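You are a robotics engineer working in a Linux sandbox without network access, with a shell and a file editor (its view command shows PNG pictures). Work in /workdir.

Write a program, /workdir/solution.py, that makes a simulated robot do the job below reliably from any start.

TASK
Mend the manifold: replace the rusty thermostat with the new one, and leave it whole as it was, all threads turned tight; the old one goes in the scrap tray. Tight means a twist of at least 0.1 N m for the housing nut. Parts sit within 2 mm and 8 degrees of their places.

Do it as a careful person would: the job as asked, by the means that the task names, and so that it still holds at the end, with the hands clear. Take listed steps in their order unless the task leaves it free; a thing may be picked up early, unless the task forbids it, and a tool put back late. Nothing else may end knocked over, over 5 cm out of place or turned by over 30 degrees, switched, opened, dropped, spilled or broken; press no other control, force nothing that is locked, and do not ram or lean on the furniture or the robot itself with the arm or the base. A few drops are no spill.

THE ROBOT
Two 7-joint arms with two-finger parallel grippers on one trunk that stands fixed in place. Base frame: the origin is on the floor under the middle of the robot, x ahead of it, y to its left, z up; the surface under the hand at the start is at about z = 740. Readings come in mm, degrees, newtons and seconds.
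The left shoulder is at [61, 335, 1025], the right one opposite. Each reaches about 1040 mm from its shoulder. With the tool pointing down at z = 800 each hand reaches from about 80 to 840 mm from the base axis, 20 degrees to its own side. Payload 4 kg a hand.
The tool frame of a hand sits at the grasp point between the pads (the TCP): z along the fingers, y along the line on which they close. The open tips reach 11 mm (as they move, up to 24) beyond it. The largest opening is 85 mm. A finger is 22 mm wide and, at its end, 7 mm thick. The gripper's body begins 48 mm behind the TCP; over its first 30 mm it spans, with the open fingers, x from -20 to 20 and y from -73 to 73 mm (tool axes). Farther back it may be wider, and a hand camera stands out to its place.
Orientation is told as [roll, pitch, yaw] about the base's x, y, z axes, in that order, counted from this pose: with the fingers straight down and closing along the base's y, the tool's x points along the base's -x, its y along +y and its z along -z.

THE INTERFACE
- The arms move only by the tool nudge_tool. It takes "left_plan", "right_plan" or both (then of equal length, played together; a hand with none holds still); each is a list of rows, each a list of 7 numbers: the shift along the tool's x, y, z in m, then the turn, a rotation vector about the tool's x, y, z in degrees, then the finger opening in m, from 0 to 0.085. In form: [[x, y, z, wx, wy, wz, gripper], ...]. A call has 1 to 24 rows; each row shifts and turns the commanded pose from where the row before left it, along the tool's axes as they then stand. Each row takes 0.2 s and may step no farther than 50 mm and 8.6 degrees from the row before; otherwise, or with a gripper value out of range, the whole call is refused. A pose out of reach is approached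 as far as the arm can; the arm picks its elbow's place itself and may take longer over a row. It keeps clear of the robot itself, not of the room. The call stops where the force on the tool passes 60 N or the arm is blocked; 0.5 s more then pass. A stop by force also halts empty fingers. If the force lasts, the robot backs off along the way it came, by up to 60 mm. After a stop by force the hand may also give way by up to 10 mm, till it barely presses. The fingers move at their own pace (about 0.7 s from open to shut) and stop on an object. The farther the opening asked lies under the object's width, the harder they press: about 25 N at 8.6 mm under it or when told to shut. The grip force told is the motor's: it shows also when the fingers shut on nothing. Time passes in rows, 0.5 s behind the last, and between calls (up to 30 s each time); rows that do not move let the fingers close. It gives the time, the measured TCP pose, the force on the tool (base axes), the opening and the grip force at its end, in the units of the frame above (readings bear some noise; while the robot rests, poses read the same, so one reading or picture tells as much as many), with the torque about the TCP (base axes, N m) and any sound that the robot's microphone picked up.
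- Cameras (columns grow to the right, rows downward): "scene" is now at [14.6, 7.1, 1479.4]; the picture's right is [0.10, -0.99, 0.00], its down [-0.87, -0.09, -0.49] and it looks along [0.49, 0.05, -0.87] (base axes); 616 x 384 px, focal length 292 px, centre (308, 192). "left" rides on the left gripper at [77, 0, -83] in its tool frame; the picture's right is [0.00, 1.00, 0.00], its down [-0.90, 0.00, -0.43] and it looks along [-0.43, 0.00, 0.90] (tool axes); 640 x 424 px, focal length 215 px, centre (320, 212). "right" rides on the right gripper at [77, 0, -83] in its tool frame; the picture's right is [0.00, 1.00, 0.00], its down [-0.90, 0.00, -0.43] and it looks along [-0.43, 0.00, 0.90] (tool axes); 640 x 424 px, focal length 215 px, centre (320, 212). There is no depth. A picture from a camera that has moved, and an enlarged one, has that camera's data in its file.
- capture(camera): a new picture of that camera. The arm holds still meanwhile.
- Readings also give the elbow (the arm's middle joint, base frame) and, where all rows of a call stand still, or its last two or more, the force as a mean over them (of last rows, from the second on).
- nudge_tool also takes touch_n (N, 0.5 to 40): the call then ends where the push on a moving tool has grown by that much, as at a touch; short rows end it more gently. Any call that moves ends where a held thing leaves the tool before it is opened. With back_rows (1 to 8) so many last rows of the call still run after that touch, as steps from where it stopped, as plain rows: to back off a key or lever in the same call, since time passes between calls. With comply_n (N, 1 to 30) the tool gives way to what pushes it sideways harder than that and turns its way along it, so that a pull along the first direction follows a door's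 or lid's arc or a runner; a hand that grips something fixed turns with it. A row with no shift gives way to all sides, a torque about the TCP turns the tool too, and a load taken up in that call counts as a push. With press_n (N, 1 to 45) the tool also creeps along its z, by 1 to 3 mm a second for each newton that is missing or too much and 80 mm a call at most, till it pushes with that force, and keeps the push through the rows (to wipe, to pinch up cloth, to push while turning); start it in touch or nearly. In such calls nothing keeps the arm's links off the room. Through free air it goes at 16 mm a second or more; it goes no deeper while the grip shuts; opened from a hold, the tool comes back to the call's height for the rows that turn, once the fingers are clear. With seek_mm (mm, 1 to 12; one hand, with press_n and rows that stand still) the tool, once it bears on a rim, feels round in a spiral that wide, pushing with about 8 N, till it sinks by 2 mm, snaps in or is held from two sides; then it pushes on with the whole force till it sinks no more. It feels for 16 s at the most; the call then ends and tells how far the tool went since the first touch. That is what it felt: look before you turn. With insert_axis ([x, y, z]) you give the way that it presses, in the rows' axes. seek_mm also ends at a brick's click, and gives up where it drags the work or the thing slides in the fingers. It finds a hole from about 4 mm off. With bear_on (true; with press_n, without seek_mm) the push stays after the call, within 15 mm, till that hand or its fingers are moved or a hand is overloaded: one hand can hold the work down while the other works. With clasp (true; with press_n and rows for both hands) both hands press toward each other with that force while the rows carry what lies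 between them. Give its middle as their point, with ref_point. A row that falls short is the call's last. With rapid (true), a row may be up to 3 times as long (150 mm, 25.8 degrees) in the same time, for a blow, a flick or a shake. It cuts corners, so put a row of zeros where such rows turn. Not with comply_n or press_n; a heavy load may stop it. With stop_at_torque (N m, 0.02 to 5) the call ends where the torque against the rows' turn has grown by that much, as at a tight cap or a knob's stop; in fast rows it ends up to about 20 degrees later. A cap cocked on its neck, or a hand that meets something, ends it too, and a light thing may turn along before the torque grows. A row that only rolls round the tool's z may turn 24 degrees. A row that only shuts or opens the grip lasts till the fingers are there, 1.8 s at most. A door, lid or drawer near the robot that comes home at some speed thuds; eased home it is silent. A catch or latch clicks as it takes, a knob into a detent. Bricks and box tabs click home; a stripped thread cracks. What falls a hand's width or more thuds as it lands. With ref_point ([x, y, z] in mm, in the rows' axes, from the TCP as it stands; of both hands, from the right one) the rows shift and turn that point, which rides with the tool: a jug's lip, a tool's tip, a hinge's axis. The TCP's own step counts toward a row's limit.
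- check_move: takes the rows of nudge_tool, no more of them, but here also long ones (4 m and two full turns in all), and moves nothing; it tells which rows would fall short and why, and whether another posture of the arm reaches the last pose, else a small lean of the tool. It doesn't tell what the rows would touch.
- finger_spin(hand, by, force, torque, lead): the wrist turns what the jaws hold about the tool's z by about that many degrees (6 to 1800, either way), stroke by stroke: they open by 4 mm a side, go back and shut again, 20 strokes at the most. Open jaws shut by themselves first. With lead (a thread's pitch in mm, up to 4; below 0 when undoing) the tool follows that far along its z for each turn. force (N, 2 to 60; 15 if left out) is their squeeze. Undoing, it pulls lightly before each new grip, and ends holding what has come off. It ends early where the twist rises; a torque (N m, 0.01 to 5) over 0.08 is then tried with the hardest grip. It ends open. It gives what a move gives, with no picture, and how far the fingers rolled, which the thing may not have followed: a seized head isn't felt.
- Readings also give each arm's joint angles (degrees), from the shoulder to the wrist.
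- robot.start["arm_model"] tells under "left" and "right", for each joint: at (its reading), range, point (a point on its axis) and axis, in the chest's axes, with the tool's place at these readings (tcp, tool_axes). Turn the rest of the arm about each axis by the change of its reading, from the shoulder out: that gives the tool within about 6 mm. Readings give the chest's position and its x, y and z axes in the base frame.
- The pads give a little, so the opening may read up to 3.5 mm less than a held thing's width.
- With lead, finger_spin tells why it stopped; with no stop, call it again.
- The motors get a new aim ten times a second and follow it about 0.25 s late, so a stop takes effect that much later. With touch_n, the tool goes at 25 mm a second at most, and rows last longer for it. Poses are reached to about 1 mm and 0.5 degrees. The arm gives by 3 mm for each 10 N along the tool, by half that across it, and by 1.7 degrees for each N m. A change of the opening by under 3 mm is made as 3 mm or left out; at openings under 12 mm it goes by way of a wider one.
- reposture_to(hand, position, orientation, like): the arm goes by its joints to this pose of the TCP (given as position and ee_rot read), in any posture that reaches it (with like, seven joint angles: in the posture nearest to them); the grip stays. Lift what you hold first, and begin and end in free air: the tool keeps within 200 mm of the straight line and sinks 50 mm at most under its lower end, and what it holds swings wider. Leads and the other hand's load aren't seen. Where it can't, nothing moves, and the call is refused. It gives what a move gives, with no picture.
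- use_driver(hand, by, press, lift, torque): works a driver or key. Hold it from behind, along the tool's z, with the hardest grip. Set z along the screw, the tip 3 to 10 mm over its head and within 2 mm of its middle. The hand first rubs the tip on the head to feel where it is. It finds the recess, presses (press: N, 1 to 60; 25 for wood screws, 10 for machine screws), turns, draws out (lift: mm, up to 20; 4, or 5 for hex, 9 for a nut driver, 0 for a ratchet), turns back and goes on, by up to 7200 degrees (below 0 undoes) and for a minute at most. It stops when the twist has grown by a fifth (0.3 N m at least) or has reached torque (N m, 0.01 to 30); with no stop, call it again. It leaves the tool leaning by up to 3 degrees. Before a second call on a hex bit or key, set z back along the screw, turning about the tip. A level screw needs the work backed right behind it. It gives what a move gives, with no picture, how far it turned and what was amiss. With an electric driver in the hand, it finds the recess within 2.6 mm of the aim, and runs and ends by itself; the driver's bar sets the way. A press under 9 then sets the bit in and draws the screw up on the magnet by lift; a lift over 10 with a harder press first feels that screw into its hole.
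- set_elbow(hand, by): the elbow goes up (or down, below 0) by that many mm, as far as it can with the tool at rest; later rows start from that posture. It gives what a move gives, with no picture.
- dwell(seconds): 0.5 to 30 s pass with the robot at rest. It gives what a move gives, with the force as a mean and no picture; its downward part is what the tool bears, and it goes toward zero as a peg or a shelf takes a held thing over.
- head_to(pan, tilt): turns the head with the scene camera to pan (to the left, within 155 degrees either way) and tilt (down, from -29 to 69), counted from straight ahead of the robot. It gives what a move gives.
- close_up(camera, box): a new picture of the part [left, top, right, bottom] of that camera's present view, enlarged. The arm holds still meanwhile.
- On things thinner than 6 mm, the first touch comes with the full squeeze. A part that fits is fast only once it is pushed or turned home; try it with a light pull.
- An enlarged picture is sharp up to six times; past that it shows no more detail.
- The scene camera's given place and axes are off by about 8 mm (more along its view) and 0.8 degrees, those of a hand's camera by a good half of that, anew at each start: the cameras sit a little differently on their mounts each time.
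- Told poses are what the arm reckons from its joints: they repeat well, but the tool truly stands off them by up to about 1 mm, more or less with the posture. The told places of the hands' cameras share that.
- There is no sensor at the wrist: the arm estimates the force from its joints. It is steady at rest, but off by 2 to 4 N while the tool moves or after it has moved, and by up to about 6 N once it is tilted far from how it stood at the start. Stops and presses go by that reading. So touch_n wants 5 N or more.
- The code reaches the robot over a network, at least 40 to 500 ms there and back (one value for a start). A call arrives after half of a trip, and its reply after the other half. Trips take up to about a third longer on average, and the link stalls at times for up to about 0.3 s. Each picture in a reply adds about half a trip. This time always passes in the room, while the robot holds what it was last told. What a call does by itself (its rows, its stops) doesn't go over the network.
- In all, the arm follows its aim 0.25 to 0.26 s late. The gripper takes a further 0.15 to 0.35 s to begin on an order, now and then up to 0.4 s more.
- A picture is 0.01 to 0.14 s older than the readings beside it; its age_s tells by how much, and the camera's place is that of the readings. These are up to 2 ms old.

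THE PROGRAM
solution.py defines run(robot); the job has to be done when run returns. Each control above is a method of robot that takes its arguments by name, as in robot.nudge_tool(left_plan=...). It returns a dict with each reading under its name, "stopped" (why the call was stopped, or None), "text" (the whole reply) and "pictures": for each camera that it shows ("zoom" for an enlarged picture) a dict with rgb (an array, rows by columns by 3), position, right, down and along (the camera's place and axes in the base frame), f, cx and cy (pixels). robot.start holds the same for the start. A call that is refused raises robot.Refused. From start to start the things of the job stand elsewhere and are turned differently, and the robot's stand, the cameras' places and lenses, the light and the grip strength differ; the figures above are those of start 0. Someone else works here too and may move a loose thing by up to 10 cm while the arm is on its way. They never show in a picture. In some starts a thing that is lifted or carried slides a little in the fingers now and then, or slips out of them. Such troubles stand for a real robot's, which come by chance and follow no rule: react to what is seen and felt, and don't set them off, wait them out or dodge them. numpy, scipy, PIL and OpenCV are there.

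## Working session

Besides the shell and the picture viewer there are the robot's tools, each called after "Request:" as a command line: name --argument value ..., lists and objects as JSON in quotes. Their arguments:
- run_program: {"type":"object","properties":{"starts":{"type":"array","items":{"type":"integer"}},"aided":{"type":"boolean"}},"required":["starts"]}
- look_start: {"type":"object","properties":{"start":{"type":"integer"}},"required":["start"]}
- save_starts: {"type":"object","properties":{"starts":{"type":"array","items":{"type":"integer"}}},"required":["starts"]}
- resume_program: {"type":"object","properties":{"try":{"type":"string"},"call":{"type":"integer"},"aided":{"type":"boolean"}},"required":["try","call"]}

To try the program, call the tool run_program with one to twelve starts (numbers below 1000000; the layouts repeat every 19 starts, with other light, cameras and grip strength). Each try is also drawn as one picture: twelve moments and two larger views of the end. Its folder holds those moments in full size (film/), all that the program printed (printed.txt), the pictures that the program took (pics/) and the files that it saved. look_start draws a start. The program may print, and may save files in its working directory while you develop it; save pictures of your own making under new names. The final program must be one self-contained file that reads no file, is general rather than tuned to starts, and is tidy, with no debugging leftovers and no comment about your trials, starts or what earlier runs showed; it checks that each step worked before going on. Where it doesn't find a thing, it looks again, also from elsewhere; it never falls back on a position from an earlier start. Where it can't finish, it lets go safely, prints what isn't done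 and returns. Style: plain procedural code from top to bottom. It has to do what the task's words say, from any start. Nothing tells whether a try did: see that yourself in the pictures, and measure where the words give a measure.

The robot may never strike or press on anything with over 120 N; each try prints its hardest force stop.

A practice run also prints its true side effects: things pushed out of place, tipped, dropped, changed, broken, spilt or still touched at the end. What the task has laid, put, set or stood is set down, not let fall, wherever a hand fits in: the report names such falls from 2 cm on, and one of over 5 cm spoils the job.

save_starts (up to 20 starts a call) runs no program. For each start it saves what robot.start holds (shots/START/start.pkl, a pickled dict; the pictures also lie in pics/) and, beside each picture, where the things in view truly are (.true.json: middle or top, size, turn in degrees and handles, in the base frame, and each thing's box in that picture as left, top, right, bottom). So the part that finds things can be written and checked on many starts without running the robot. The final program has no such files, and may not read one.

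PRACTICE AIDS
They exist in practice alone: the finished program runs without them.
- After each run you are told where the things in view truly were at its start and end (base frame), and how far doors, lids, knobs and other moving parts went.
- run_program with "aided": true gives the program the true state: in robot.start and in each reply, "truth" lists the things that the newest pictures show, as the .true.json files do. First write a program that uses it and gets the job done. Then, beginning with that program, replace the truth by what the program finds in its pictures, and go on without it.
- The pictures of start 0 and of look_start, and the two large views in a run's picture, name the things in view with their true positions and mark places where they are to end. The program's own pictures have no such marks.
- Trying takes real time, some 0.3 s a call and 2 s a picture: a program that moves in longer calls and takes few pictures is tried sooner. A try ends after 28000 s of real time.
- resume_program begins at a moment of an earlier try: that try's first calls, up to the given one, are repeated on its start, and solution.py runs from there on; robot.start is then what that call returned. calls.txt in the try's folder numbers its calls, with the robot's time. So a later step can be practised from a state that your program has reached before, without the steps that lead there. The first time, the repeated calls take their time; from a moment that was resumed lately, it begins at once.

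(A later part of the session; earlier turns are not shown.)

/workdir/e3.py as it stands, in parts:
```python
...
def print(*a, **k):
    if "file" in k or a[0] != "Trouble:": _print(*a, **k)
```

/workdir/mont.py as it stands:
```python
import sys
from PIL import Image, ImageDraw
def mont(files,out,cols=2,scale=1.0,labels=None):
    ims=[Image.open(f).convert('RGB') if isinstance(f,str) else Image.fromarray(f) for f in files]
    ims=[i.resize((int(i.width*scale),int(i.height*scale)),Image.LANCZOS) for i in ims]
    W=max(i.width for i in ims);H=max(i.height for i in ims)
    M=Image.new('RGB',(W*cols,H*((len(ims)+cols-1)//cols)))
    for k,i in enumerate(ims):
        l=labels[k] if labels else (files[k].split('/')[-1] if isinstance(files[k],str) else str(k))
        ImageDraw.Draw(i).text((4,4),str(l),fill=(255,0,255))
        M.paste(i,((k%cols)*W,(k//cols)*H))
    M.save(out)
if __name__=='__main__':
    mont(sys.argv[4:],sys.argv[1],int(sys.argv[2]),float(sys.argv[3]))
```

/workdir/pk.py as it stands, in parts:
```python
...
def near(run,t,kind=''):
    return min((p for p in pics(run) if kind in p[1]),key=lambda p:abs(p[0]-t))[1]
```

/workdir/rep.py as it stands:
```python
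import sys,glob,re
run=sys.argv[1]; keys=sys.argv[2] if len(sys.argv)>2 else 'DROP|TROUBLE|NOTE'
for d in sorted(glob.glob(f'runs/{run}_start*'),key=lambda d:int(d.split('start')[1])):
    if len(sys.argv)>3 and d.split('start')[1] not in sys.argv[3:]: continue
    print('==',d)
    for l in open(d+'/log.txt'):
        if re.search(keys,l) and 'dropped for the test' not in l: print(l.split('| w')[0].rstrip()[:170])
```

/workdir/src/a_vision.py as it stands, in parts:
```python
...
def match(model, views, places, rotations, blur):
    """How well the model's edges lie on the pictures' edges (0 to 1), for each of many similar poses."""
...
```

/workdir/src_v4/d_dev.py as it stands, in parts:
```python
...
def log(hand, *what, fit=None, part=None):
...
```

```bash
cd /workdir && python3 rep.py 025 'DROP|TROUBLE|NOTE|changes|sunk'
```

```text
== runs/025_start2
 445.2 r DROP second nut 0 [ 76.38   3.19 113.4 ]
 445.2 r TROUBLE the second nut slipped out of the fingers
 451.2 r sunk 41.84
 465.8 r changes [array([460.62, -82.5 , 748.  ]), array([ 172.5, -619.5,  748. ]), array([ 172.36, -601.09,  748.  ])]
 500.7 r NOTE None stopped in row 5 (right hand): the held thing left the tool; the commanded pose is now the measured one []
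 500.7 r TROUBLE the second nut slipped out of the fingers
 573.7 r DROP housing 5 [119.45 134.2   78.4 ]
 573.7 r TROUBLE the housing slipped out of the fingers
 674.9 l DROP new thermostat 3 [204.3   79.19 113.7 ]
 674.9 l TROUBLE the new thermostat slipped out of the fingers
 692.1 l changes [array([437.7, 262. , 762. ]), array([435.39, 120.87, 762.  ]), array([435.56, 244.94, 762.  ])]
 790.0 l DROP new thermostat 5 [506.36  91.91  88.  ]
 790.0 l TROUBLE the new thermostat slipped out of the fingers
 813.6 l changes [array([437.7, 262.1, 762. ]), array([556.46, 275.57, 762.  ]), array([435.85, 245.52, 762.  ])]
1351.5 r DROP second nut 8 [ 60.18  -0.72 112.6 ]
1351.5 r TROUBLE the second nut slipped out of the fingers
== runs/025_start3
 488.8 r DROP housing 4 [145.27 105.4  113.4 ]
 488.8 r TROUBLE the housing slipped out of the fingers
 526.8 r changes [array([396.86, -97.36, 775.  ]), array([298.99,  -7.56, 775.  ]), array([ 157.12, -513.54,  775.  ])]
 530.9 r sunk 28.43
 602.2 r DROP housing 0 [-345.75 -152.    112.6 ]
 602.2 r TROUBLE the housing slipped out of the fingers
 650.6 r DROP rusty thermostat 6 [-219.52  -39.25  112.5 ]
 650.6 r TROUBLE the rusty thermostat slipped out of the fingers
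 675.9 r changes [array([ 393.  , -240.34,  762.  ]), array([ 392.2 , -103.39,  762.  ])]
 718.7 r DROP rusty thermostat 5 [-233.16  -45.83   76.8 ]
 718.7 r TROUBLE the rusty thermostat slipped out of the fingers
 743.2 r changes [array([ 376.85, -366.43,  762.  ]), array([ 392.24, -103.3 ,  762.  ])]
 838.8 l DROP new thermostat 7 [170.21  20.28 113.  ]
 838.8 l TROUBLE the new thermostat slipped out of the fingers
 870.9 l DROP new thermostat 14 [ 482.89 -124.13  -18.6 ]
 870.9 l TROUBLE the new thermostat slipped out of the fingers
 889.5 l changes [array([505.68, 320.48, 762.  ]), array([387.37, 250.62, 762.  ]), array([373.52, 228.65, 762.  ]), array([155.89, 516.41, 762.  ])]
== runs/025_start4
 682.4 l DROP new thermostat 1 [ 164.56 -157.79  113.4 ]
 682.4 l TROUBLE the new thermostat slipped out of the fingers
 687.5 l sunk 35.75
 694.2 l sunk 24.14
 702.4 l changes [array([526.69, 359.41, 762.  ]), array([159.58, 499.38, 762.  ]), array([151.7, 596.8, 762. ])]
 733.5 l DROP new thermostat 5 [109.09 -68.78 113.1 ]
 733.5 l TROUBLE the new thermostat slipped out of the fingers
1050.9 r DROP first nut 4 [-108.77   56.12  112.9 ]
1050.9 r TROUBLE the first nut slipped out of the fingers
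1379.5 r DROP second nut 6 [48.   -0.05 90.8 ]
1379.5 r TROUBLE the second nut slipped out of the fingers
1416.8 r changes [array([352.2, 181.2, 748. ]), array([ 163.5, -532.5,  748. ]), array([ 164.74, -509.87,  748.  ]), array([355.16, 164.42, 748.  ])]
1498.0 r DROP second nut 5 [-14.36 110.93 112.5 ]
1498.0 r TROUBLE the second nut slipped out of the fingers
== runs/025_start5
 283.5 r DROP first nut 5 [ -72.29 -112.72   44.4 ]
 283.5 r TROUBLE the first nut slipped out of the fingers
 514.5 r DROP second nut 1 [ 64.92  49.65 113.6 ]
 514.5 r TROUBLE the second nut slipped out of the fingers
 537.5 r changes [array([410.06, 191.91, 748.  ]), array([484.  , -82.43, 748.  ])]
 587.2 r sunk 7.53
 636.0 r DROP housing 3 [ -9.2  137.93 112.6 ]
 636.0 r TROUBLE the housing slipped out of the fingers
 700.7 r DROP rusty thermostat 2 [ -45.81 -105.17  112.2 ]
 700.7 r TROUBLE the rusty thermostat slipped out of the fingers
 730.7 r changes [array([ 387.9, -174.1,  762. ]), array([ 417.38, -100.27,  762.  ])]
 764.1 r DROP rusty thermostat 2 [ -63.73 -145.1   111.9 ]
 764.1 r TROUBLE the rusty thermostat slipped out of the fingers
 795.0 r changes [array([ 389.08, -177.36,  762.  ]), array([ 417.45, -100.15,  762.  ])]
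 897.4 l DROP new thermostat 9 [-0.28 -1.78 56.4 ]
 897.4 l TROUBLE the new thermostat slipped out of the fingers
 933.0 l DROP new thermostat 2 [-14.4   13.29 112.6 ]
 933.0 l TROUBLE the new thermostat slipped out of the fingers
 959.5 l sunk 17.96
 975.6 l changes [array([ 269.36, -127.85,  762.  ]), array([427.42, 209.06, 762.  ]), array([416.28, 184.94, 762.  ]), array([165.47, 606.53, 762.  ])]
1559.8 r changes [array([ 162.  , -620.05,  748.  ]), array([ 164.9, -598.9,  748. ]), array([ 189.45, -504.45,  748.  ]), array([ 170.67, -578.5 ,  748.  ])]
== runs/025_start6
 239.0 r DROP first nut 3 [-137.39  -13.48  112.7 ]
 239.0 r TROUBLE the first nut slipped out of the fingers
 268.0 r DROP first nut 3 [-132.11  -11.25  112.8 ]
 268.0 r TROUBLE the first nut slipped out of the fingers
 284.4 r changes [array([ 252.78, -157.83,  748.  ]), array([ 155.33, -547.5 ,  748.  ]), array([426. , -67.5, 748. ]), array([ 154. , -524.7,  748. ])]
 539.2 r DROP second nut 9 [150.05   6.22 -23.9 ]
 539.2 r TROUBLE the second nut slipped out of the fingers
 634.3 r DROP rusty thermostat 5 [-206.24   36.51  112.9 ]
 634.3 r TROUBLE the rusty thermostat slipped out of the fingers
 641.2 r sunk 18.28
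 647.2 r sunk 32.69
 660.8 r changes [array([ 391.43, -163.32,  762.  ]), array([394.85, -17.04, 762.  ])]
 685.2 r DROP rusty thermostat 5 [-274.62   47.83   78.9 ]
 685.2 r TROUBLE the rusty thermostat slipped out of the fingers
== runs/025_start10
 623.4 r NOTE thud stopped in row 11 (right hand): the held thing left the tool; the commanded pose is now the measured one []
 623.4 r TROUBLE the rusty thermostat slipped out of the fingers
 632.8 r sunk 12.11
 654.2 r changes [array([ 448.85, -250.22,  762.  ]), array([487.68, -12.  , 762.  ]), array([ 160.5 , -604.21,  762.  ])]
 685.0 r DROP rusty thermostat 6 [-136.15  322.59   47.6 ]
 685.0 r TROUBLE the rusty thermostat slipped out of the fingers
 779.2 l DROP new thermostat 5 [ 56.52  18.65 112.3 ]
 779.2 l TROUBLE the new thermostat slipped out of the fingers
 806.9 l changes [array([422.73, 233.15, 762.  ]), array([160.  , 602.42, 762.  ]), array([163.76, 502.9 , 762.  ]), array([409.93, 207.27, 762.  ])]
 811.5 l sunk 15.91
 893.9 l sunk 51.26
 898.4 l sunk 24.0
 906.1 l sunk 66.02
 915.5 l sunk 28.43
 936.6 l sunk 65.63
 958.6 l sunk 16.8
 970.7 l sunk 20.03
 975.1 l sunk 50.31
 979.8 l sunk 75.24
 984.4 l sunk 44.48
1085.1 l sunk 8.76
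1098.5 l sunk 11.31
1102.9 l sunk 20.31
== runs/025_start13
 244.4 r DROP first nut 4 [-125.88   97.21   78.6 ]
 244.4 r TROUBLE the first nut slipped out of the fingers
 435.2 r TROUBLE the jaws lost the nut's flats
 448.7 r TROUBLE the second nut is not to be seen on its stud
 460.0 r TROUBLE the second nut is not to be seen on its stud
 471.4 r TROUBLE the second nut is not to be seen on its stud
 482.2 r TROUBLE the second nut is not to be seen on its stud
 492.9 r TROUBLE the second nut is not to be seen on its stud
 503.6 r TROUBLE the second nut is not to be seen on its stud
 514.4 r TROUBLE the second nut is not to be seen on its stud
 525.1 r TROUBLE the second nut is not to be seen on its stud
 535.8 r TROUBLE the second nut is not to be seen on its stud
 546.5 r TROUBLE the second nut is not to be seen on its stud
 557.1 r TROUBLE the second nut is not to be seen on its stud
 568.0 r TROUBLE the second nut is not to be seen on its stud
 578.7 r TROUBLE the second nut is not to be seen on its stud
== runs/025_start14
 251.9 r DROP first nut 7 [-150.93   77.65  -23.8 ]
 251.9 r TROUBLE the first nut slipped out of the fingers
 500.9 r DROP housing 0 [ 22.    52.38 114.  ]
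 500.9 r TROUBLE the housing slipped out of the fingers
 524.1 r changes []
 530.9 r sunk 12.72
 534.7 r sunk 21.48
 564.8 r DROP housing 9 [ 66.51 157.98  10.2 ]
 573.6 r TROUBLE something is in the way of the housing
 582.8 r TROUBLE something is in the way of the housing
 650.4 r DROP rusty thermostat 4 [-155.79  -27.5   113.1 ]
 650.4 r TROUBLE the rusty thermostat slipped out of the fingers
 677.1 r changes [array([501.82, -58.34, 762.  ]), array([ 405.59, -209.92,  762.  ]), array([ 459.43, -354.24,  762.  ]), array([ 398.76, -372.73,  762.  ])]
 739.8 r DROP rusty thermostat 7 [-248.82  -38.43    1.6 ]
 739.8 r TROUBLE the rusty thermostat slipped out of the fingers
== runs/025_start17
 538.1 r DROP housing 1 [-21.73  91.87 112.8 ]
 538.1 r TROUBLE the housing slipped out of the fingers
 574.2 r DROP housing 3 [-43.7  183.82  79.5 ]
 574.2 r TROUBLE the housing slipped out of the fingers
 627.7 r DROP rusty thermostat 6 [-113.96  228.45  112.4 ]
 627.7 r TROUBLE the rusty thermostat slipped out of the fingers
 659.2 r changes [array([ 547.01, -266.53,  762.  ]), array([399.34,  -4.57, 762.  ]), array([ 387.22, -178.91,  762.  ]), array([ 338.54, -154.36,  762.  ])]
 708.4 r DROP rusty thermostat 9 [-162.09  327.14   -9.5 ]
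 708.4 r TROUBLE the rusty thermostat slipped out of the fingers
 725.4 r sunk 33.54
 739.1 r changes [array([399.33,  -4.45, 762.  ]), array([ 497.03, -378.81,  762.  ]), array([ 387.41, -178.89,  762.  ]), array([ 338.89, -153.24,  762.  ])]
 798.8 r NOTE None stopped in row 5 (right hand): the held thing left the tool; the commanded pose is now the measured one []
 798.8 r TROUBLE the rusty thermostat slipped out of the fingers
 910.4 l DROP new thermostat 5 [ 37.82 -46.92 113.4 ]
 910.4 l TROUBLE the new thermostat slipped out of the fingers
 921.2 l sunk 66.28
 934.0 l changes [array([316.29, 212.96, 762.  ]), array([439.37, 196.41, 762.  ]), array([172.71, 579.41, 762.  ]), array([421.44, 170.5 , 762.  ])]
 992.5 l sunk 30.94
1007.1 l sunk 40.25
1023.7 l sunk 27.66
1031.9 l sunk 70.53
1072.1 l DROP new thermostat 13 [ -39.14 -349.62  113.2 ]
1072.1 l TROUBLE the new thermostat slipped out of the fingers
1187.0 l NOTE thud stopped in row 15 (left hand): the held thing left the tool; the commanded pose is now the measured one []
1187.0 l TROUBLE the new thermostat slipped out of the fingers
1198.7 l sunk 9.67
1211.2 l changes [array([303.9 , 158.01, 762.  ]), array([439.83, 197.12, 762.  ]), array([171.65, 579.46, 762.  ]), array([181.32, 464.45, 762.  ])]
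1215.7 l sunk 11.62
1289.8 l sunk 30.62
1294.1 l sunk 54.47
1307.6 l sunk 28.52
1316.4 l sunk 10.14
1325.2 l sunk 41.46
1329.3 l sunk 9.58
1337.6 l sunk 39.81
1630.8 r DROP first nut 13 [-47.07  -1.28  67.6 ]
1630.8 r TROUBLE the first nut slipped out of the fingers
1895.7 r DROP second nut 10 [47.67 -0.8  91.5 ]
1895.7 r TROUBLE the second nut slipped out of the fingers
1930.6 r changes [array([334.9, 145.5, 748. ]), array([457.4, 196.6, 748. ]), array([ 200.92, -575.67,  748.  ]), array([ 202.2, -552.4,  748. ])]
1965.7 r TROUBLE the jaws missed the second nut
1998.4 r changes [array([334.9, 145.5, 748. ]), array([457.4, 196.6, 748. ]), array([ 196.23, -574.36,  748.  ]), array([ 197.87, -550.96,  748.  ])]
2027.9 r TROUBLE the second nut is no longer where it was
2068.0 r TROUBLE the jaws missed the second nut
2099.8 r changes [array([335.13, 145.35, 748.  ]), array([457.55, 197.42, 748.  ]), array([ 201.27, -574.36,  748.  ]), array([ 201.52, -553.03,  748.  ])]
2133.9 r TROUBLE the jaws missed the second nut
2166.4 r changes [array([334.9, 145.5, 748. ]), array([457.4, 196.6, 748. ]), array([ 197.  , -571.25,  748.  ]), array([ 197.74, -548.87,  748.  ])]
2197.1 r TROUBLE the second nut is no longer where it was
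2237.2 r TROUBLE the jaws missed the second nut
2270.0 r changes [array([457.66, 196.86, 748.  ]), array([334.9, 145.5, 748. ]), array([ 196.8 , -574.32,  748.  ]), array([ 197.87, -550.96,  748.  ])]
2337.7 r TROUBLE the jaws missed the second nut
2370.3 r changes [array([457.24, 196.24, 748.  ]), array([334.9, 145.5, 748. ]), array([ 197.87, -547.96,  748.  ]), array([ 196.25, -572.5 ,  748.  ])]
2398.8 r TROUBLE the second nut is no longer where it was
2441.3 r TROUBLE the jaws missed the second nut
2474.1 r changes [array([457.7, 197.2, 748. ]), array([335.13, 145.35, 748.  ]), array([ 201.3, -570.3,  748. ])]
2506.4 r TROUBLE the jaws missed the second nut
2538.2 r changes [array([334.9, 145.5, 748. ]), array([457.7, 197.2, 748. ]), array([ 197.86, -566.73,  748.  ]), array([ 198.8, -546.2,  748. ])]
2593.7 r TROUBLE the second nut is no longer where it was
2629.3 r TROUBLE the second nut is no longer where it was
2669.2 r TROUBLE the jaws missed the second nut
== runs/025_start18
 532.4 r DROP housing 1 [ 54.02  62.82 112.7 ]
 532.4 r TROUBLE the housing slipped out of the fingers
 558.8 r changes [array([352.51, -66.01, 775.  ]), array([519.59,  -9.78, 775.  ])]
 597.8 r DROP housing 0 [-20.6  145.81 112.6 ]
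 597.8 r TROUBLE the housing slipped out of the fingers
 625.2 r changes [array([350.13,  -0.35, 775.  ]), array([519.82, -10.17, 775.  ])]
 771.4 r DROP rusty thermostat 2 [-98.34  16.15 113.6 ]
 771.4 r TROUBLE the rusty thermostat slipped out of the fingers
 779.5 r sunk 40.74
 799.6 r changes [array([511.64, -16.94, 762.  ])]
 825.5 r sunk 17.2
 840.3 r sunk 11.36
 847.8 r sunk 7.59
 857.0 r sunk 28.63
 874.7 r sunk 15.52
 890.2 r sunk 20.6
 894.2 r sunk 8.6
1000.5 l DROP new thermostat 19 [ 428.54 -130.94  -20.5 ]
1000.5 l TROUBLE the new thermostat slipped out of the fingers
1037.4 l DROP new thermostat 2 [ 411.95 -131.53  112.1 ]
1037.4 l TROUBLE the new thermostat slipped out of the fingers
```

```bash
cd /workdir && awk '$1>280 && $1<470' runs/025_start13/log.txt | cut -c1-220; grep -n "43[0-9]\.\|42[0-9]\." runs/025_start13/calls.txt | cut -c1-250 | tail -12; cat pk.py
```

```text
 281.5 r drift [-1.42  0.92  0.7 ] [0.07 0.07 0.3 ]  | w 19.9 g 0.0 J [35, 34, -9, 87, 6, 60, 0]
 391.6 r pull 0.2  | w 12.8 g 39.8 J [26, 40, -24, 90, 19, 54, 49]
 396.6 r regrip -1.05  | w 12.8 g 39.8 J [36, 38, -8, 91, 6, 52, -1]
 398.9 r pull 0.3  | w 12.8 g 39.8 J [26, 40, -24, 90, 19, 54, 49]
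 403.0 r regrip -1.26  | w 12.8 g 39.4 J [53, 38, 20, 92, -15, 52, 17]
 405.1 r pull 0.2  | w 12.8 g 39.5 J [43, 37, 4, 91, -2, 52, 67]
 409.1 r regrip 0.63  | w 12.8 g 40.6 J [68, 43, 47, 92, -36, 60, 34]
 411.3 r pull -0.2  | w 12.8 g 39.8 J [60, 40, 32, 92, -24, 55, 84]
 416.3 r regrip -0.58  | w 12.8 g 39.9 J [68, 44, 47, 93, -36, 59, 34]
 418.5 r pull 0.3  | w 12.8 g 39.5 J [59, 39, 30, 92, -23, 55, 84]
 422.0 r regrip 0.32  | w 12.8 g 39.6 J [78, 55, 71, 93, -54, 73, 48]
 424.2 r pull 0.1  | w 12.8 g 40.1 J [74, 48, 59, 92, -44, 65, 101]
 429.2 r regrip -0.99  | w 12.8 g 39.5 J [78, 55, 71, 93, -54, 73, 48]
 431.5 r pull 0.2  | w 12.8 g 40.1 J [74, 48, 59, 93, -45, 65, 101]
 435.2 r regrip 5.1  | w 0.0 g 30.0 J [79, 55, 73, 92, -55, 74, 49]
 435.2 r TROUBLE the jaws lost the nut's flats  | w 0.0 g 30.0 J [79, 55, 73, 92, -55, 74, 49]
 441.2 r drift [-1.66  0.78 -0.1 ] [-0.01 -0.2   0.46]  | w 7.2 g 0.1 J [92, 52, 92, 104, -52, 82, 7]
 442.3 r seat score 0.67 at [429.67 -48.41 812.  ] tilt 0.0 yaw 74.7 | w 7.2 g 0.0 J [92, 52, 92, 104, -52, 82, 7]
 444.6 r drift [-1.79  0.18 -0.5 ] [-0.12 -0.07  0.21]  | w 7.2 g 0.0 J [81, 58, 88, 87, -58, 89, -10]
 447.6 r drift [-1.49  0.68  0.3 ] [0.   0.   0.31]  | w 7.2 g 0.0 J [80, 53, 80, 87, -52, 84, 32]
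 448.7 r nut on stud score 0.41 at [439.78  -0.38 827.04] tilt 0.0 yaw 39.5 | off [-1.22  1.62  0.54] tilt 30 dyaw -3 | w 7.2 g 0.0 J [80, 53, 80, 87, -52, 84, 32]
 448.7 r TROUBLE the second nut is not to be seen on its stud  | w 7.2 g 0.0 J [80, 53, 80, 87, -52, 84, 32]
 452.4 r drift [-1.8   0.67  0.3 ] [ 0.19 -0.12  0.2 ]  | w 7.2 g 0.0 J [92, 53, 93, 104, -54, 84, 6]
 453.5 r seat score 0.69 at [429.74 -48.41 812.  ] tilt 0.0 yaw 74.7 | w 7.2 g 0.0 J [92, 53, 93, 104, -53, 84, 6]
 455.9 r drift [-1.92  0.37  0.1 ] [-0.1   0.03  0.28]  | w 7.2 g 0.0 J [81, 58, 88, 87, -58, 90, -9]
 458.9 r drift [-1.52  0.27  0.6 ] [0.   0.   0.38]  | w 7.2 g 0.1 J [80, 53, 80, 87, -52, 84, 32]
 460.0 r nut on stud score 0.41 at [439.46  -0.35 826.31] tilt 0.0 yaw 39.3 | off [-1.54  1.65 -0.19] tilt 30 dyaw -3 | w 7.2 g 0.0 J [80, 53, 80, 87, -52, 84, 32]
 460.0 r TROUBLE the second nut is not to be seen on its stud  | w 7.2 g 0.0 J [80, 53, 80, 87, -52, 84, 32]
 463.8 r drift [-1.9  -0.34 -0.1 ] [ 0.07 -0.31  0.41]  | w 7.2 g 0.0 J [92, 53, 93, 104, -54, 84, 6]
 464.9 r seat score 0.69 at [429.94 -48.18 812.  ] tilt 0.0 yaw 74.8 | w 7.2 g 0.1 J [92, 53, 93, 104, -54, 84, 6]
 467.3 r drift [-1.46  0.12  0.4 ] [-0.17  0.15  0.39]  | w 7.2 g 0.0 J [81, 58, 88, 87, -58, 90, -9]
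167:167 422.0 s nudge_tool
168:168 424.2 s nudge_tool
169:169 429.2 s nudge_tool
170:170 431.5 s nudge_tool
171:171 435.2 s nudge_tool
172:172 437.0 s nudge_tool
173:173 438.6 s nudge_tool
import glob
def pics(run):
    """(time, file) of every picture taken by a close_up or capture call."""
    calls=[l.split() for l in open(f'runs/{run}/calls.txt')]
    times=[(float(c[1]),c[3]) for c in calls if c[3] in('close_up','capture')]
    files=[f for f in sorted(glob.glob(f'runs/{run}/pics/*.png'),key=lambda f:int(f.split('/')[-1].split('_')[0])) if not f.split('/')[-1].startswith('000_')]
    return [(t,f) for (t,k),f in zip(times,files)]
def near(run,t,kind=''):
    return min((p for p in pics(run) if kind in p[1]),key=lambda p:abs(p[0]-t))[1]
```

```bash
cd /workdir && python3 -c "
from pk import *
for t in (441,445,448,279,282): print(near('025_start13',t,'zoom'))
" > /tmp/f.txt; cat /tmp/f.txt; python3 mont.py /tmp/m.png 3 0.8 $(cat /tmp/f.txt); awk '$1>255 && $1<290' runs/025_start13/log.txt | cut -c1-220
```

```text
runs/025_start13/pics/214_zoom.png
runs/025_start13/pics/217_zoom.png
runs/025_start13/pics/220_zoom.png
runs/025_start13/pics/154_zoom.png
runs/025_start13/pics/154_zoom.png
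 255.9 r recognise 1 first nut 0.85 score 0.84 at [ 318.88 -134.08  740.94] tilt 0.0 yaw 46.3 | off [-1.12  0.92  1.44] tilt 0 dyaw 0 | w 7.9 g 0.1 J [95, 26, 79, 120, -30, 58, 58]
 255.9 r recognise 2 first nut 0.79 score 0.78 at [ 319.02 -134.06  740.32] tilt 0.0 yaw 47.0 | off [-0.98  0.94  0.82] tilt 0 dyaw 1 | w 7.9 g 0.1 J [95, 26, 79, 120, -30, 58, 58]
 255.9 r STEP take off the second nut  | w 7.9 g 0.1 J [95, 26, 79, 120, -30, 58, 58]
 267.2 r repostured [ 379.9 -440.  1070. ] None  | w 7.9 g 0.1 J [-12, 4, 8, 98, 0, 78, 1]
 271.2 r drift [-1.45  0.56  0.5 ] [-0.02 -0.14  0.14]  | w 7.9 g 0.0 J [20, 23, -24, 104, 11, 55, -13]
 272.3 r seat score 0.68 at [429.15 -48.7  812.  ] tilt 0.0 yaw 74.7 | w 7.9 g 0.1 J [20, 23, -24, 105, 11, 55, -13]
 274.5 r drift [-1.55  1.16 -0.1 ] [0.04 0.14 0.2 ]  | w 7.9 g 0.1 J [28, 34, -20, 85, 12, 63, -21]
 277.6 r drift [-1.85  0.36  0.5 ] [ 0.07 -0.12  0.2 ]  | w 7.9 g 0.1 J [22, 36, -31, 85, 20, 65, 18]
 278.6 r nut on stud score 0.91 at [441.82  -3.62 821.87] tilt 0.0 yaw 105.1 | off [-1.18  0.38  0.37] tilt 0 dyaw 0 | w 7.9 g 0.1 J [22, 36, -31, 85, 20, 65, 18]
 281.5 r drift [-1.42  0.92  0.7 ] [0.07 0.07 0.3 ]  | w 19.9 g 0.0 J [35, 34, -9, 87, 6, 60, 0]
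```

View /tmp/m.png

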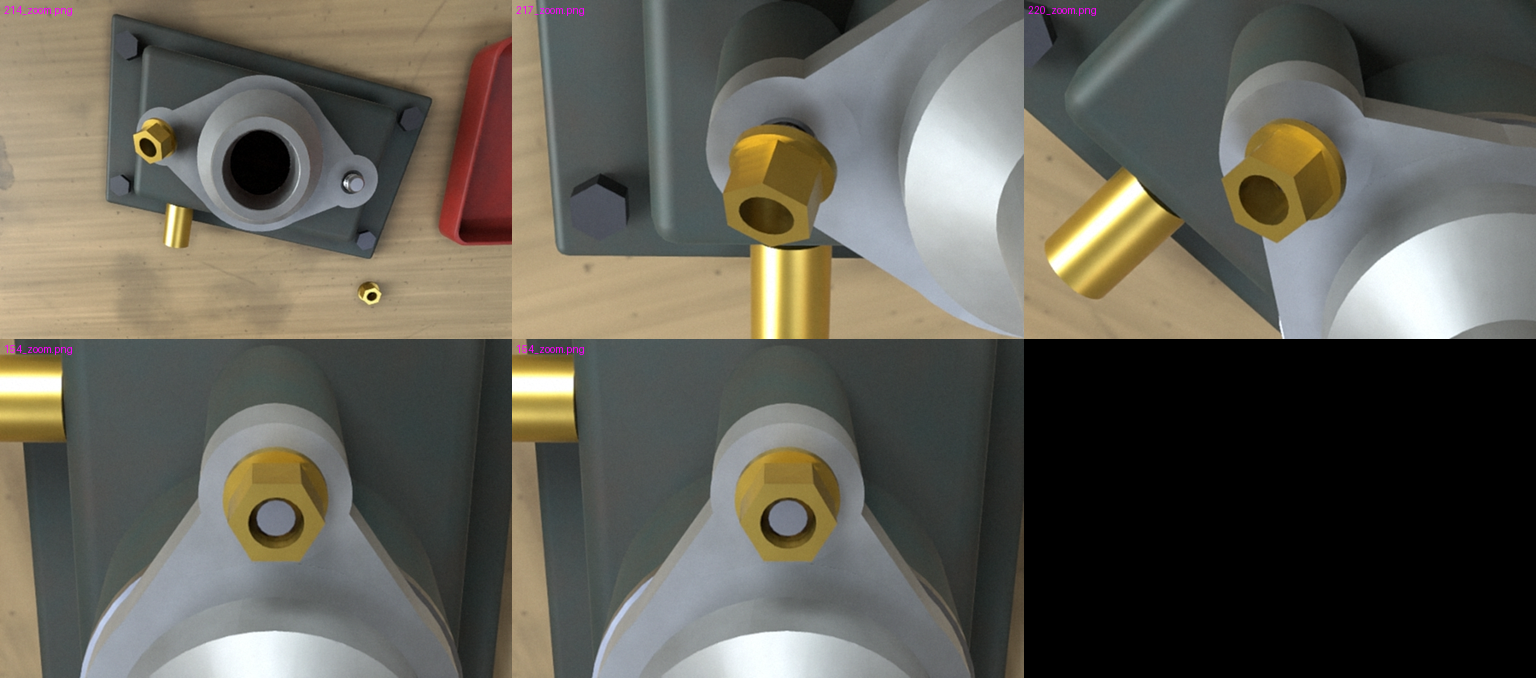

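```bash
cd /workdir && python3 - <<'EOF'
import glob,re
for d in sorted(glob.glob('runs/02[345]_start*')):
    cur=[];out=[]
    for l in open(d+'/log.txt'):
        m=re.match(r'\s*([\d.]+) r (pull|regrip) (\S+).*J \[(.*)\]',l)
        if m: cur.append((float(m[1]),m[2],float(m[3]),[int(x) for x in m[4].split(',')]))
        elif cur and ('STEP' in l or 'spot' in l or 'TROUBLE' in l):
            rg=[c for c in cur if c[1]=='regrip']
            out.append("n%d J3 %s rg %s"%(len(rg),[c[3][2] for c in rg][::2],[round(c[2],1) for c in rg]))
            cur=[]
    print(d[5:]); [print('    ',o) for o in out]
EOF
```

```text
023_start0
     n6 J3 [-38, 16, 68] rg [-1.6, -0.4, -0.4, -0.8, -1.9, -0.6]
     n8 J3 [75, 94, 96, 99] rg [-1.1, -2.6, -1.6, -0.9, -2.3, -1.2, -0.8, -1.1]
023_start1
     n7 J3 [-20, 38, 66, 68] rg [-0.6, -2.5, -2.5, -2.5, -2.5, -2.5, -2.3]
     n7 J3 [30, 60, 62, 66] rg [-1.1, -1.0, -2.3, -0.8, -1.5, -2.1, -1.1]
023_start11
     n12 J3 [32, 59, 83, 86, 88, 83] rg [-3.1, -2.0, -1.7, -2.2, -1.5, -1.1, -2.3, -0.4, -2.5, -3.1, -2.3, -0.7]
     n7 J3 [70, 87, 90, 93] rg [-0.2, -1.5, -2.2, -2.3, -0.6, -1.8, -1.9]
023_start12
     n8 J3 [77, 92, 95, 98] rg [-2.4, -0.4, -0.8, -0.8, -2.2, -2.6, -2.5, -1.0]
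     n7 J3 [79, 91, 94, 96] rg [-2.5, -0.9, -1.4, -1.2, -0.9, -2.2, -2.0]
023_start15
     n6 J3 [30, 80, 87] rg [-2.0, -2.0, -2.1, -1.9, -0.4, -1.1]
     n6 J3 [29, 82, 84] rg [-1.9, -0.8, -1.9, -1.9, -1.8, -2.2]
023_start16
     n6 J3 [-57, -3, 49] rg [-1.9, -0.4, -2.0, -1.9, -1.8, -0.7]
     n6 J3 [70, 95, 97] rg [-1.9, -1.8, -1.6, -1.5, -1.1, -0.8]
023_start18
     n7 J3 [-35, 19, 71, 80] rg [-1.2, -1.5, -0.5, -0.5, -0.5, -0.1, -2.1]
     n7 J3 [51, 78, 81, 84] rg [-0.7, -2.0, -2.0, -2.0, -2.1, -0.9, -0.3]
023_start3
     n7 J3 [-58, -4, 49, 94] rg [-1.6, -1.8, -1.6, -1.7, -2.1, -2.2, -2.1]
     n7 J3 [45, 91, 94, 96] rg [-1.9, -0.7, -1.2, -1.1, -2.0, -1.9, -2.1]
023_start7
     n7 J3 [-4, 50, 77, 80] rg [-0.7, -1.8, -1.8, -1.8, -1.2, -1.8, -1.7]
     n6 J3 [64, 69, 72] rg [-1.2, -0.8, -2.0, -2.0, -1.9, -1.8]
023_start9
     n6 J3 [-35, 21, 74] rg [-1.1, -2.6, -2.7, -2.6, -2.4, -1.6]
     n7 J3 [50, 50, 77, 80] rg [-2.8, -2.8, -1.1, -0.8, -0.8, -1.1, -1.5]
024_start10
     n7 J3 [52, 81, 84, 87] rg [-0.6, -0.1, -2.0, -0.7, -1.8, -0.5, -0.7]
     n6 J3 [67, 91, 94] rg [-1.1, -1.8, -2.1, -1.8, -1.8, -1.7]
024_start13
     n8 J3 [0, 53, 90, 97] rg [-2.5, -1.4, -2.4, -0.1, -0.7, -0.8, -0.3, -2.2]
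     n8 J3 [76, 85, 87, 90] rg [-2.3, -2.2, -2.2, -2.1, -1.2, -1.9, -0.2, -2.3]
024_start14
     n6 J3 [19, 71, 93] rg [-0.6, -1.5, -0.3, -1.8, -1.6, -1.0]
     n6 J3 [66, 75, 83] rg [-0.3, -1.8, -1.9, -1.8, -1.7, -1.7]
024_start17
     n6 J3 [51, 76, 84] rg [-1.4, -0.9, -1.8, -1.9, -1.9, -2.1]
     n6 J3 [56, 66, 66] rg [-0.8, -1.8, -1.8, -0.6, -0.8, -0.3]
024_start18
     n6 J3 [-32, 22, 75] rg [-1.0, -1.5, -0.3, -0.5, -0.3, -0.8]
     n7 J3 [35, 73, 80, 83] rg [-0.6, -1.9, 0.1, -0.2, 0.0, -0.1, -0.1]
024_start2
     n7 J3 [-9, 45, 92, 100] rg [-0.6, -0.3, -2.1, -2.0, -1.2, -1.2, -1.1]
     n7 J3 [89, 96, 98, 101] rg [-2.1, -1.9, -1.5, -0.4, -0.5, -1.9, -2.0]
024_start3
     n7 J3 [-59, -32, 22, 75] rg [0.2, -1.7, -0.4, 0.2, -1.8, -1.2, -0.4]
     n6 J3 [62, 86, 95] rg [-0.1, -0.7, -1.9, -0.8, -1.9, -2.1]
024_start4
     n9 J3 [58, 78, 80, 83, 86] rg [-1.4, -2.2, -2.4, -2.5, -0.7, -1.6, -2.5, -2.5, -0.9]
     n6 J3 [72, 80, 83] rg [-1.9, -2.0, -2.0, -2.0, -1.8, -1.9]
024_start5
     n10 J3 [51, 86, 105, 108, 109] rg [-2.7, -1.1, -1.0, -2.6, -1.3, -1.5, -1.9, -2.8, -2.7, -1.2]
     n6 J3 [48, 94, 97] rg [-0.3, -0.6, -1.9, -1.5, -0.7, -1.7]
024_start6
     n6 J3 [-54, -1, 52] rg [-0.1, -0.2, -1.2, -1.9, -0.4, -2.0]
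     n6 J3 [78, 86, 93] rg [-1.9, -1.3, -1.4, -1.1, -1.1, -1.2]
025_start10
     n10 J3 [20, 73, 80, 86, 88] rg [-1.9, -1.1, -2.5, -0.7, -0.2, -2.6, -1.7, -0.5, -2.3, -0.5]
     n6 J3 [-2, 52, 78] rg [-0.2, -0.1, -1.4, -0.5, -0.5, -0.5]
025_start13
     n7 J3 [-24, 30, 80, 84] rg [-1.9, -0.4, -0.7, -2.2, -1.8, -0.6, -2.1]
     n7 J3 [-8, 47, 71, 73] rg [-1.1, -1.3, 0.6, -0.6, 0.3, -1.0, 5.1]
025_start14
     n7 J3 [4, 56, 84, 92] rg [-1.7, -1.4, -1.8, 0.0, -1.0, -1.5, -0.5]
     n8 J3 [-23, 34, 77, 79] rg [-1.3, -0.6, -0.8, -2.1, -2.3, -1.1, -1.8, -1.8]
025_start17
     n6 J3 [66, 90, 92] rg [-0.2, -0.9, -1.9, -1.9, -1.8, -2.1]
     n11 J3 [-39, 15, 64, 63, 62, 59] rg [-1.3, -2.7, -1.1, -1.1, -2.7, -2.9, -2.0, -1.4, -1.6, -1.7, -0.9]
025_start18
     n7 J3 [-40, 15, 67, 82] rg [-0.3, -1.4, -0.4, -1.0, -0.9, -2.0, -2.1]
     n10 J3 [-15, 10, 64, 74, 82] rg [0.2, 0.3, -0.5, -2.3, -0.1, -0.4, -0.3, 0.1, 0.2, -1.7]
025_start2
     n7 J3 [0, 53, 87, 107] rg [-1.0, -2.2, -2.1, -0.5, -1.7, -2.2, -2.3]
     n7 J3 [1, 27, 78, 97] rg [0.5, -1.7, -1.1, -0.6, -2.0, -1.1, -2.1]
     n1 J3 [-9] rg [-0.3]
025_start3
     n7 J3 [-21, 33, 83, 103] rg [-2.1, -2.0, -0.9, -2.1, -2.1, -1.6, -1.0]
     n10 J3 [-15, 10, 64, 86, 96] rg [-2.4, 0.3, -0.8, -1.4, 0.2, -1.2, -0.4, -1.0, 0.2, -1.4]
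025_start4
     n6 J3 [56, 82, 85] rg [-2.1, -2.1, -1.5, -1.3, -1.9, -0.3]
     n8 J3 [-30, 27, 75, 78] rg [-0.2, -2.1, -2.0, -2.3, -2.3, -2.4, -1.4, -2.1]
025_start5
     n6 J3 [40, 87, 105] rg [-0.8, -1.8, -1.7, -1.4, -1.8, -1.9]
     n10 J3 [4, 57, 84, 93, 95] rg [-1.6, -0.3, -2.4, -0.4, -1.0, -0.3, -1.9, -1.1, -0.0, -2.4]
025_start6
     n6 J3 [-46, 8, 60] rg [-0.8, -0.7, -1.1, -2.1, -2.0, -2.0]
     n6 J3 [-9, 44, 83] rg [-2.2, -0.4, -1.2, -2.0, -1.0, -2.0]
```

```bash
cd /workdir && awk '$1>1895 && $1<2140' runs/025_start17/log.txt | grep -v drift | cut -c1-200;  python3 -c "
from pk import *
for t in (1936,1950,1958,2022,2060,2125): print(near('025_start17',t,'zoom'))
" > /tmp/f.txt; cat /tmp/f.txt; python3 mont.py /tmp/m.png 3 0.8 $(cat /tmp/f.txt)
```

```text
1895.7 r DROP second nut 10 [47.67 -0.8  91.5 ]  | w 0.0 g 28.7 J [15, 51, -75, 97, 51, 74, 93]
1895.7 r NOTE None dropped for the test []  | w 0.0 g 28.7 J [15, 51, -75, 97, 51, 74, 93]
1895.7 r TROUBLE the second nut slipped out of the fingers  | w 0.0 g 28.7 J [15, 51, -75, 97, 51, 74, 93]
1903.3 r seat score 0.66 at [355.4   26.75 812.  ] tilt 0.0 yaw 164.9 | w 8.1 g 0.0 J [8, 34, -55, 101, 31, 62, 21]
1911.2 r nut on stud score 0.26 at [306.46  38.23 822.75] tilt 0.0 yaw 92.2 | off [-95.54  24.23   1.25] tilt 0 dyaw -18 | w 8.1 g 0.0 J [19, 39, -60, 96, 37, 66, 31]
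1925.2 r resync [ 0.5 -1.  -2.3] [ 0.35 -0.08  0.19]  | w 8.1 g 0.0 J [-76, 13, -68, 96, 12, 79, 27]
1929.3 r repostured [ 380.1 -439.9 1070.5] None  | w 8.1 g 0.0 J [-23, 4, -4, 97, 0, 78, 0]
1930.6 r changes [array([334.9, 145.5, 748. ]), array([457.4, 196.6, 748. ]), array([ 200.92, -575.67,  748.  ]), array([ 202.2, -552.4,  748. ])]  | w 8.1 g 0.1 J [-23, 4, -4, 98, 0, 78, 0]
1940.4 r recognise 1 second nut 0.57 score 0.59 at [438.42 223.68 749.76] tilt 160.2 yaw -134.0 | off [-1.49 -1.94 -9.42] tilt 0 dyaw -30 | w 8.1 g 0.1 J [46, 58, -29, 32, 24, 93, 6]
1944.3 r recognise 1 second nut 0.5 score 0.49 at [438.7  224.22 749.72] tilt 0.0 yaw 73.1 | off [-0.3   0.22  1.22] tilt 0 dyaw -3 | w 8.1 g 0.1 J [48, 60, -28, 35, 24, 88, 0]
1949.2 r recognise 1 second nut 0.64 score 0.65 at [438.49 224.52 750.37] tilt 0.0 yaw 76.4 | off [-0.51  0.52  1.87] tilt 0 dyaw 0 | w 8.1 g 0.0 J [45, 63, -47, 34, 41, 92, 64]
1953.7 r resync [2.11 0.18 0.2 ] [ 0.19 -0.12 -0.06]  | w 8.1 g 0.2 J [66, 60, 41, 35, -35, 92, -50]
1955.0 r recognise 1 second nut 0.87 score 0.85 at [438.81 224.14 750.73] tilt 0.0 yaw 135.6 | off [-0.19  0.14  2.23] tilt 0 dyaw -0 | w 8.1 g 0.1 J [66, 60, 41, 35, -35, 92, -50]
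1955.0 r recognise 2 second nut 0.72 score 0.71 at [438.55 224.23 749.81] tilt 0.0 yaw 136.4 | off [-0.45  0.23  1.31] tilt 0 dyaw 0 | w 8.1 g 0.1 J [66, 60, 41, 35, -35, 92, -50]
1955.0 r grip 6 room 1.0 cost None slant 0.0 (11.5, 15.3) open 24  | w 8.1 g 0.1 J [66, 60, 41, 35, -35, 92, -50]
1960.7 r last look score 0.88 at [438.56 224.17 749.37] tilt 0.0 yaw 135.8 | off [-0.44  0.17  0.87] tilt 0 dyaw -0 | w 24.1 g 0.0 J [68, 64, 37, 46, -34, 78, -25]
1963.9 r grasp True [-0.16  0.23 27.53]  | w 24.1 g 0.2 J [68, 65, 36, 48, -34, 75, -25]
1965.7 r TROUBLE the jaws missed the second nut  | w 24.1 g 0.1 J [67, 62, 37, 44, -32, 80, -26]
1971.6 r seat score 0.70 at [355.54  26.83 812.  ] tilt 0.0 yaw 164.8 | w 24.1 g 0.1 J [80, 23, 38, 106, -17, 56, 6]
1979.9 r nut on stud score 0.28 at [308.83  35.63 821.  ] tilt 0.0 yaw 38.5 | off [-93.17  21.63  -0.5 ] tilt 0 dyaw -12 | w 24.1 g 0.0 J [68, 26, 18, 98, -9, 58, 72]
1985.4 r recognise 1 second nut 0.57 score 0.55 at [438.07 223.6  747.9 ] tilt 0.0 yaw 137.0 | off [-0.93 -0.4  -0.6 ] tilt 0 dyaw 1 | w 24.1 g 0.1 J [64, 59, 31, 34, -26, 90, 0]
1990.0 r recognise 1 second nut 0.46 score 0.44 at [439.15 223.74 746.6 ] tilt 0.0 yaw 75.5 | off [ 0.15 -0.26 -1.9 ] tilt 0 dyaw -1 | w 24.1 g 0.0 J [51, 60, -20, 34, 18, 89, 56]
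1997.1 r resync [-0.9 -0.4  2.1] [-0.24 -0.15  0.03]  | w 24.1 g 0.0 J [-4, 4, 16, 98, -1, 78, 8]
1998.4 r changes [array([334.9, 145.5, 748. ]), array([457.4, 196.6, 748. ]), array([ 196.23, -574.36,  748.  ]), array([ 197.87, -550.96,  748.  ])]  | w 24.1 g 0.0 J [-4, 4, 16, 98, -1, 78, 8]
2008.1 r recognise 1 second nut 0.56 score 0.58 at [437.98 223.44 748.89] tilt 157.8 yaw 139.6 | off [ -2.26  -2.22 -10.21] tilt 0 dyaw 4 | w 24.1 g 0.2 J [48, 56, -18, 32, 15, 92, 4]
2012.0 r recognise 1 second nut 0.51 score 0.50 at [438.29 223.46 747.14] tilt 0.0 yaw 13.3 | off [-0.71 -0.54 -1.36] tilt 0 dyaw -3 | w 24.1 g 0.1 J [51, 58, -18, 35, 15, 87, 0]
2016.6 r recognise 1 second nut 0.63 score 0.62 at [439.   224.18 748.72] tilt 0.0 yaw 137.1 | off [0.   0.18 0.22] tilt 0 dyaw 1 | w 24.1 g 0.1 J [46, 62, -40, 35, 35, 90, 63]
2022.2 r recognise 1 second nut 0.84 score 0.83 at [438.6  224.18 750.54] tilt 0.0 yaw 16.1 | off [-0.4   0.18  2.04] tilt 0 dyaw 0 | w 24.1 g 0.1 J [65, 60, 39, 35, -34, 91, -54]
2022.2 r recognise 2 second nut 0.66 score 0.65 at [438.63 224.22 750.24] tilt 0.0 yaw 75.3 | off [-0.37  0.22  1.74] tilt 0 dyaw -1 | w 24.1 g 0.1 J [65, 60, 39, 35, -34, 91, -54]
2022.2 r grip 6 room 1.0 cost None slant 0.0 (11.5, 15.3) open 24  | w 24.1 g 0.1 J [65, 60, 39, 35, -34, 91, -54]
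2027.9 r last look score 0.25 at [438.51 224.48 749.25] tilt 0.0 yaw 136.0 | off [-0.49  0.48  0.75] tilt 0 dyaw -0 | w 24.1 g 0.1 J [49, 63, -20, 44, 19, 74, 11]
2027.9 r TROUBLE the second nut is no longer where it was  | w 24.1 g 0.1 J [49, 63, -20, 44, 19, 74, 11]
2034.6 r seat score 0.71 at [355.4   26.84 812.  ] tilt 0.0 yaw 164.9 | w 24.1 g 0.1 J [34, 22, -21, 104, 10, 55, -2]
2042.3 r nut on stud score 0.28 at [309.13  35.39 820.43] tilt 0.0 yaw 38.7 | off [-92.87  21.39  -1.07] tilt 0 dyaw -11 | w 24.1 g 0.1 J [32, 30, -36, 96, 20, 60, 45]
2047.0 r recognise 1 second nut 0.44 score 0.44 at [438.74 224.77 750.86] tilt 0.0 yaw 136.6 | off [-0.26  0.77  2.36] tilt 0 dyaw 1 | w 24.1 g 0.1 J [50, 59, -20, 34, 17, 88, 13]
2051.8 r recognise 1 second nut 0.66 score 0.66 at [438.33 224.84 750.95] tilt 0.0 yaw 16.8 | off [-0.67  0.84  2.45] tilt 0 dyaw 1 | w 24.1 g 0.0 J [46, 63, -44, 34, 38, 91, 76]
2057.5 r recognise 1 second nut 0.85 score 0.84 at [438.32 224.04 749.54] tilt 0.0 yaw 136.1 | off [-0.68  0.04  1.04] tilt 0 dyaw 0 | w 24.1 g 0.0 J [66, 60, 41, 34, -35, 92, -40]
2057.5 r recognise 2 second nut 0.64 score 0.62 at [438.5  224.12 750.07] tilt 0.0 yaw 135.6 | off [-0.5   0.12  1.57] tilt 0 dyaw -0 | w 24.1 g 0.0 J [66, 60, 41, 34, -35, 92, -40]
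2057.5 r grip 216 room 1.0 cost -4.0 slant 0.0 (8.0, 19.0) open 22.66  | w 24.1 g 0.0 J [66, 60, 41, 34, -35, 92, -40]
2063.2 r last look score 0.74 at [438.88 224.58 749.87] tilt 0.0 yaw 136.3 | off [-0.12  0.58  1.37] tilt 0 dyaw 0 | w 24.1 g 0.1 J [62, 62, 20, 46, -19, 74, -17]
2066.2 r grasp True [ 0.02  0.92 28.48]  | w 24.1 g 0.1 J [62, 63, 20, 47, -19, 72, -16]
2068.0 r TROUBLE the jaws missed the second nut  | w 24.1 g 0.1 J [62, 61, 20, 43, -18, 78, -17]
2073.9 r seat score 0.70 at [355.56  27.   812.  ] tilt 0.0 yaw 165.0 | w 24.1 g 0.1 J [65, 21, 18, 106, -8, 54, 2]
2081.6 r nut on stud score 0.29 at [308.11  36.64 822.32] tilt 0.0 yaw 38.4 | off [-93.89  22.64   0.82] tilt 0 dyaw -12 | w 24.1 g 0.1 J [55, 26, -1, 97, 0, 57, 64]
2086.9 r recognise 1 second nut 0.53 score 0.53 at [438.08 223.63 748.17] tilt 0.0 yaw 137.5 | off [-0.92 -0.37 -0.33] tilt 0 dyaw 2 | w 24.1 g 0.0 J [59, 58, 15, 34, -13, 89, 5]
2091.5 r recognise 1 second nut 0.52 score 0.51 at [438.71 224.26 749.54] tilt 0.0 yaw 75.2 | off [-0.29  0.26  1.04] tilt 0 dyaw -1 | w 24.1 g 0.1 J [47, 62, -36, 33, 31, 90, 60]
2099.8 r changes [array([335.13, 145.35, 748.  ]), array([457.55, 197.42, 748.  ]), array([ 201.27, -574.36,  748.  ]), array([ 201.52, -553.03,  748.  ])]  | w 24.1 g 0.1 J [-21, 4, -2, 98, 0, 78, 11
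2109.6 r recognise 1 second nut 0.54 score 0.60 at [438.79 223.93 751.47] tilt 165.9 yaw -133.1 | off [-0.83 -1.25 -7.86] tilt 0 dyaw -29 | w 24.1 g 0.0 J [46, 58, -32, 32, 27, 94, 6]
2113.6 r recognise 1 second nut 0.46 score 0.46 at [438.7  224.13 749.31] tilt 0.0 yaw 133.9 | off [-0.3   0.13  0.81] tilt 0 dyaw -2 | w 24.1 g 0.0 J [48, 61, -31, 34, 27, 90, 0]
2118.4 r recognise 1 second nut 0.66 score 0.65 at [439.15 224.08 748.2 ] tilt 0.0 yaw 76.1 | off [ 0.15  0.08 -0.3 ] tilt 0 dyaw 0 | w 24.1 g 0.0 J [46, 62, -42, 34, 36, 91, 67]
2124.1 r recognise 1 second nut 0.85 score 0.85 at [438.52 224.18 750.11] tilt 0.0 yaw 76.5 | off [-0.48  0.18  1.61] tilt 0 dyaw 0 | w 24.1 g 0.0 J [66, 60, 41, 36, -35, 91, -49]
2124.1 r recognise 2 second nut 0.68 score 0.68 at [438.63 224.22 750.23] tilt 0.0 yaw 75.9 | off [-0.37  0.22  1.73] tilt 0 dyaw -0 | w 24.1 g 0.0 J [66, 60, 41, 36, -35, 91, -49]
2124.1 r grip 216 room 1.0 cost -4.0 slant 0.0 (8.0, 19.0) open 22.67  | w 24.1 g 0.0 J [66, 60, 41, 36, -35, 91, -49]
2129.0 r last look score 0.95 at [438.71 224.11 749.55] tilt 0.0 yaw 136.6 | off [-0.29  0.11  1.05] tilt 0 dyaw 1 | w 24.1 g 0.1 J [68, 65, 40, 46, -37, 78, -40]
2132.1 r grasp True [ 0.29  2.59 28.81]  | w 21.5 g 0.0 J [68, 66, 39, 47, -36, 76, -39]
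2133.9 r TROUBLE the jaws missed the second nut  | w 21.5 g 0.1 J [68, 63, 39, 45, -35, 80, -40]
runs/025_start17/pics/933_zoom.png
runs/025_start17/pics/942_zoom.png
runs/025_start17/pics/945_zoom.png
runs/025_start17/pics/986_zoom.png
runs/025_start17/pics/1008_zoom.png
runs/025_start17/pics/1049_zoom.png
```

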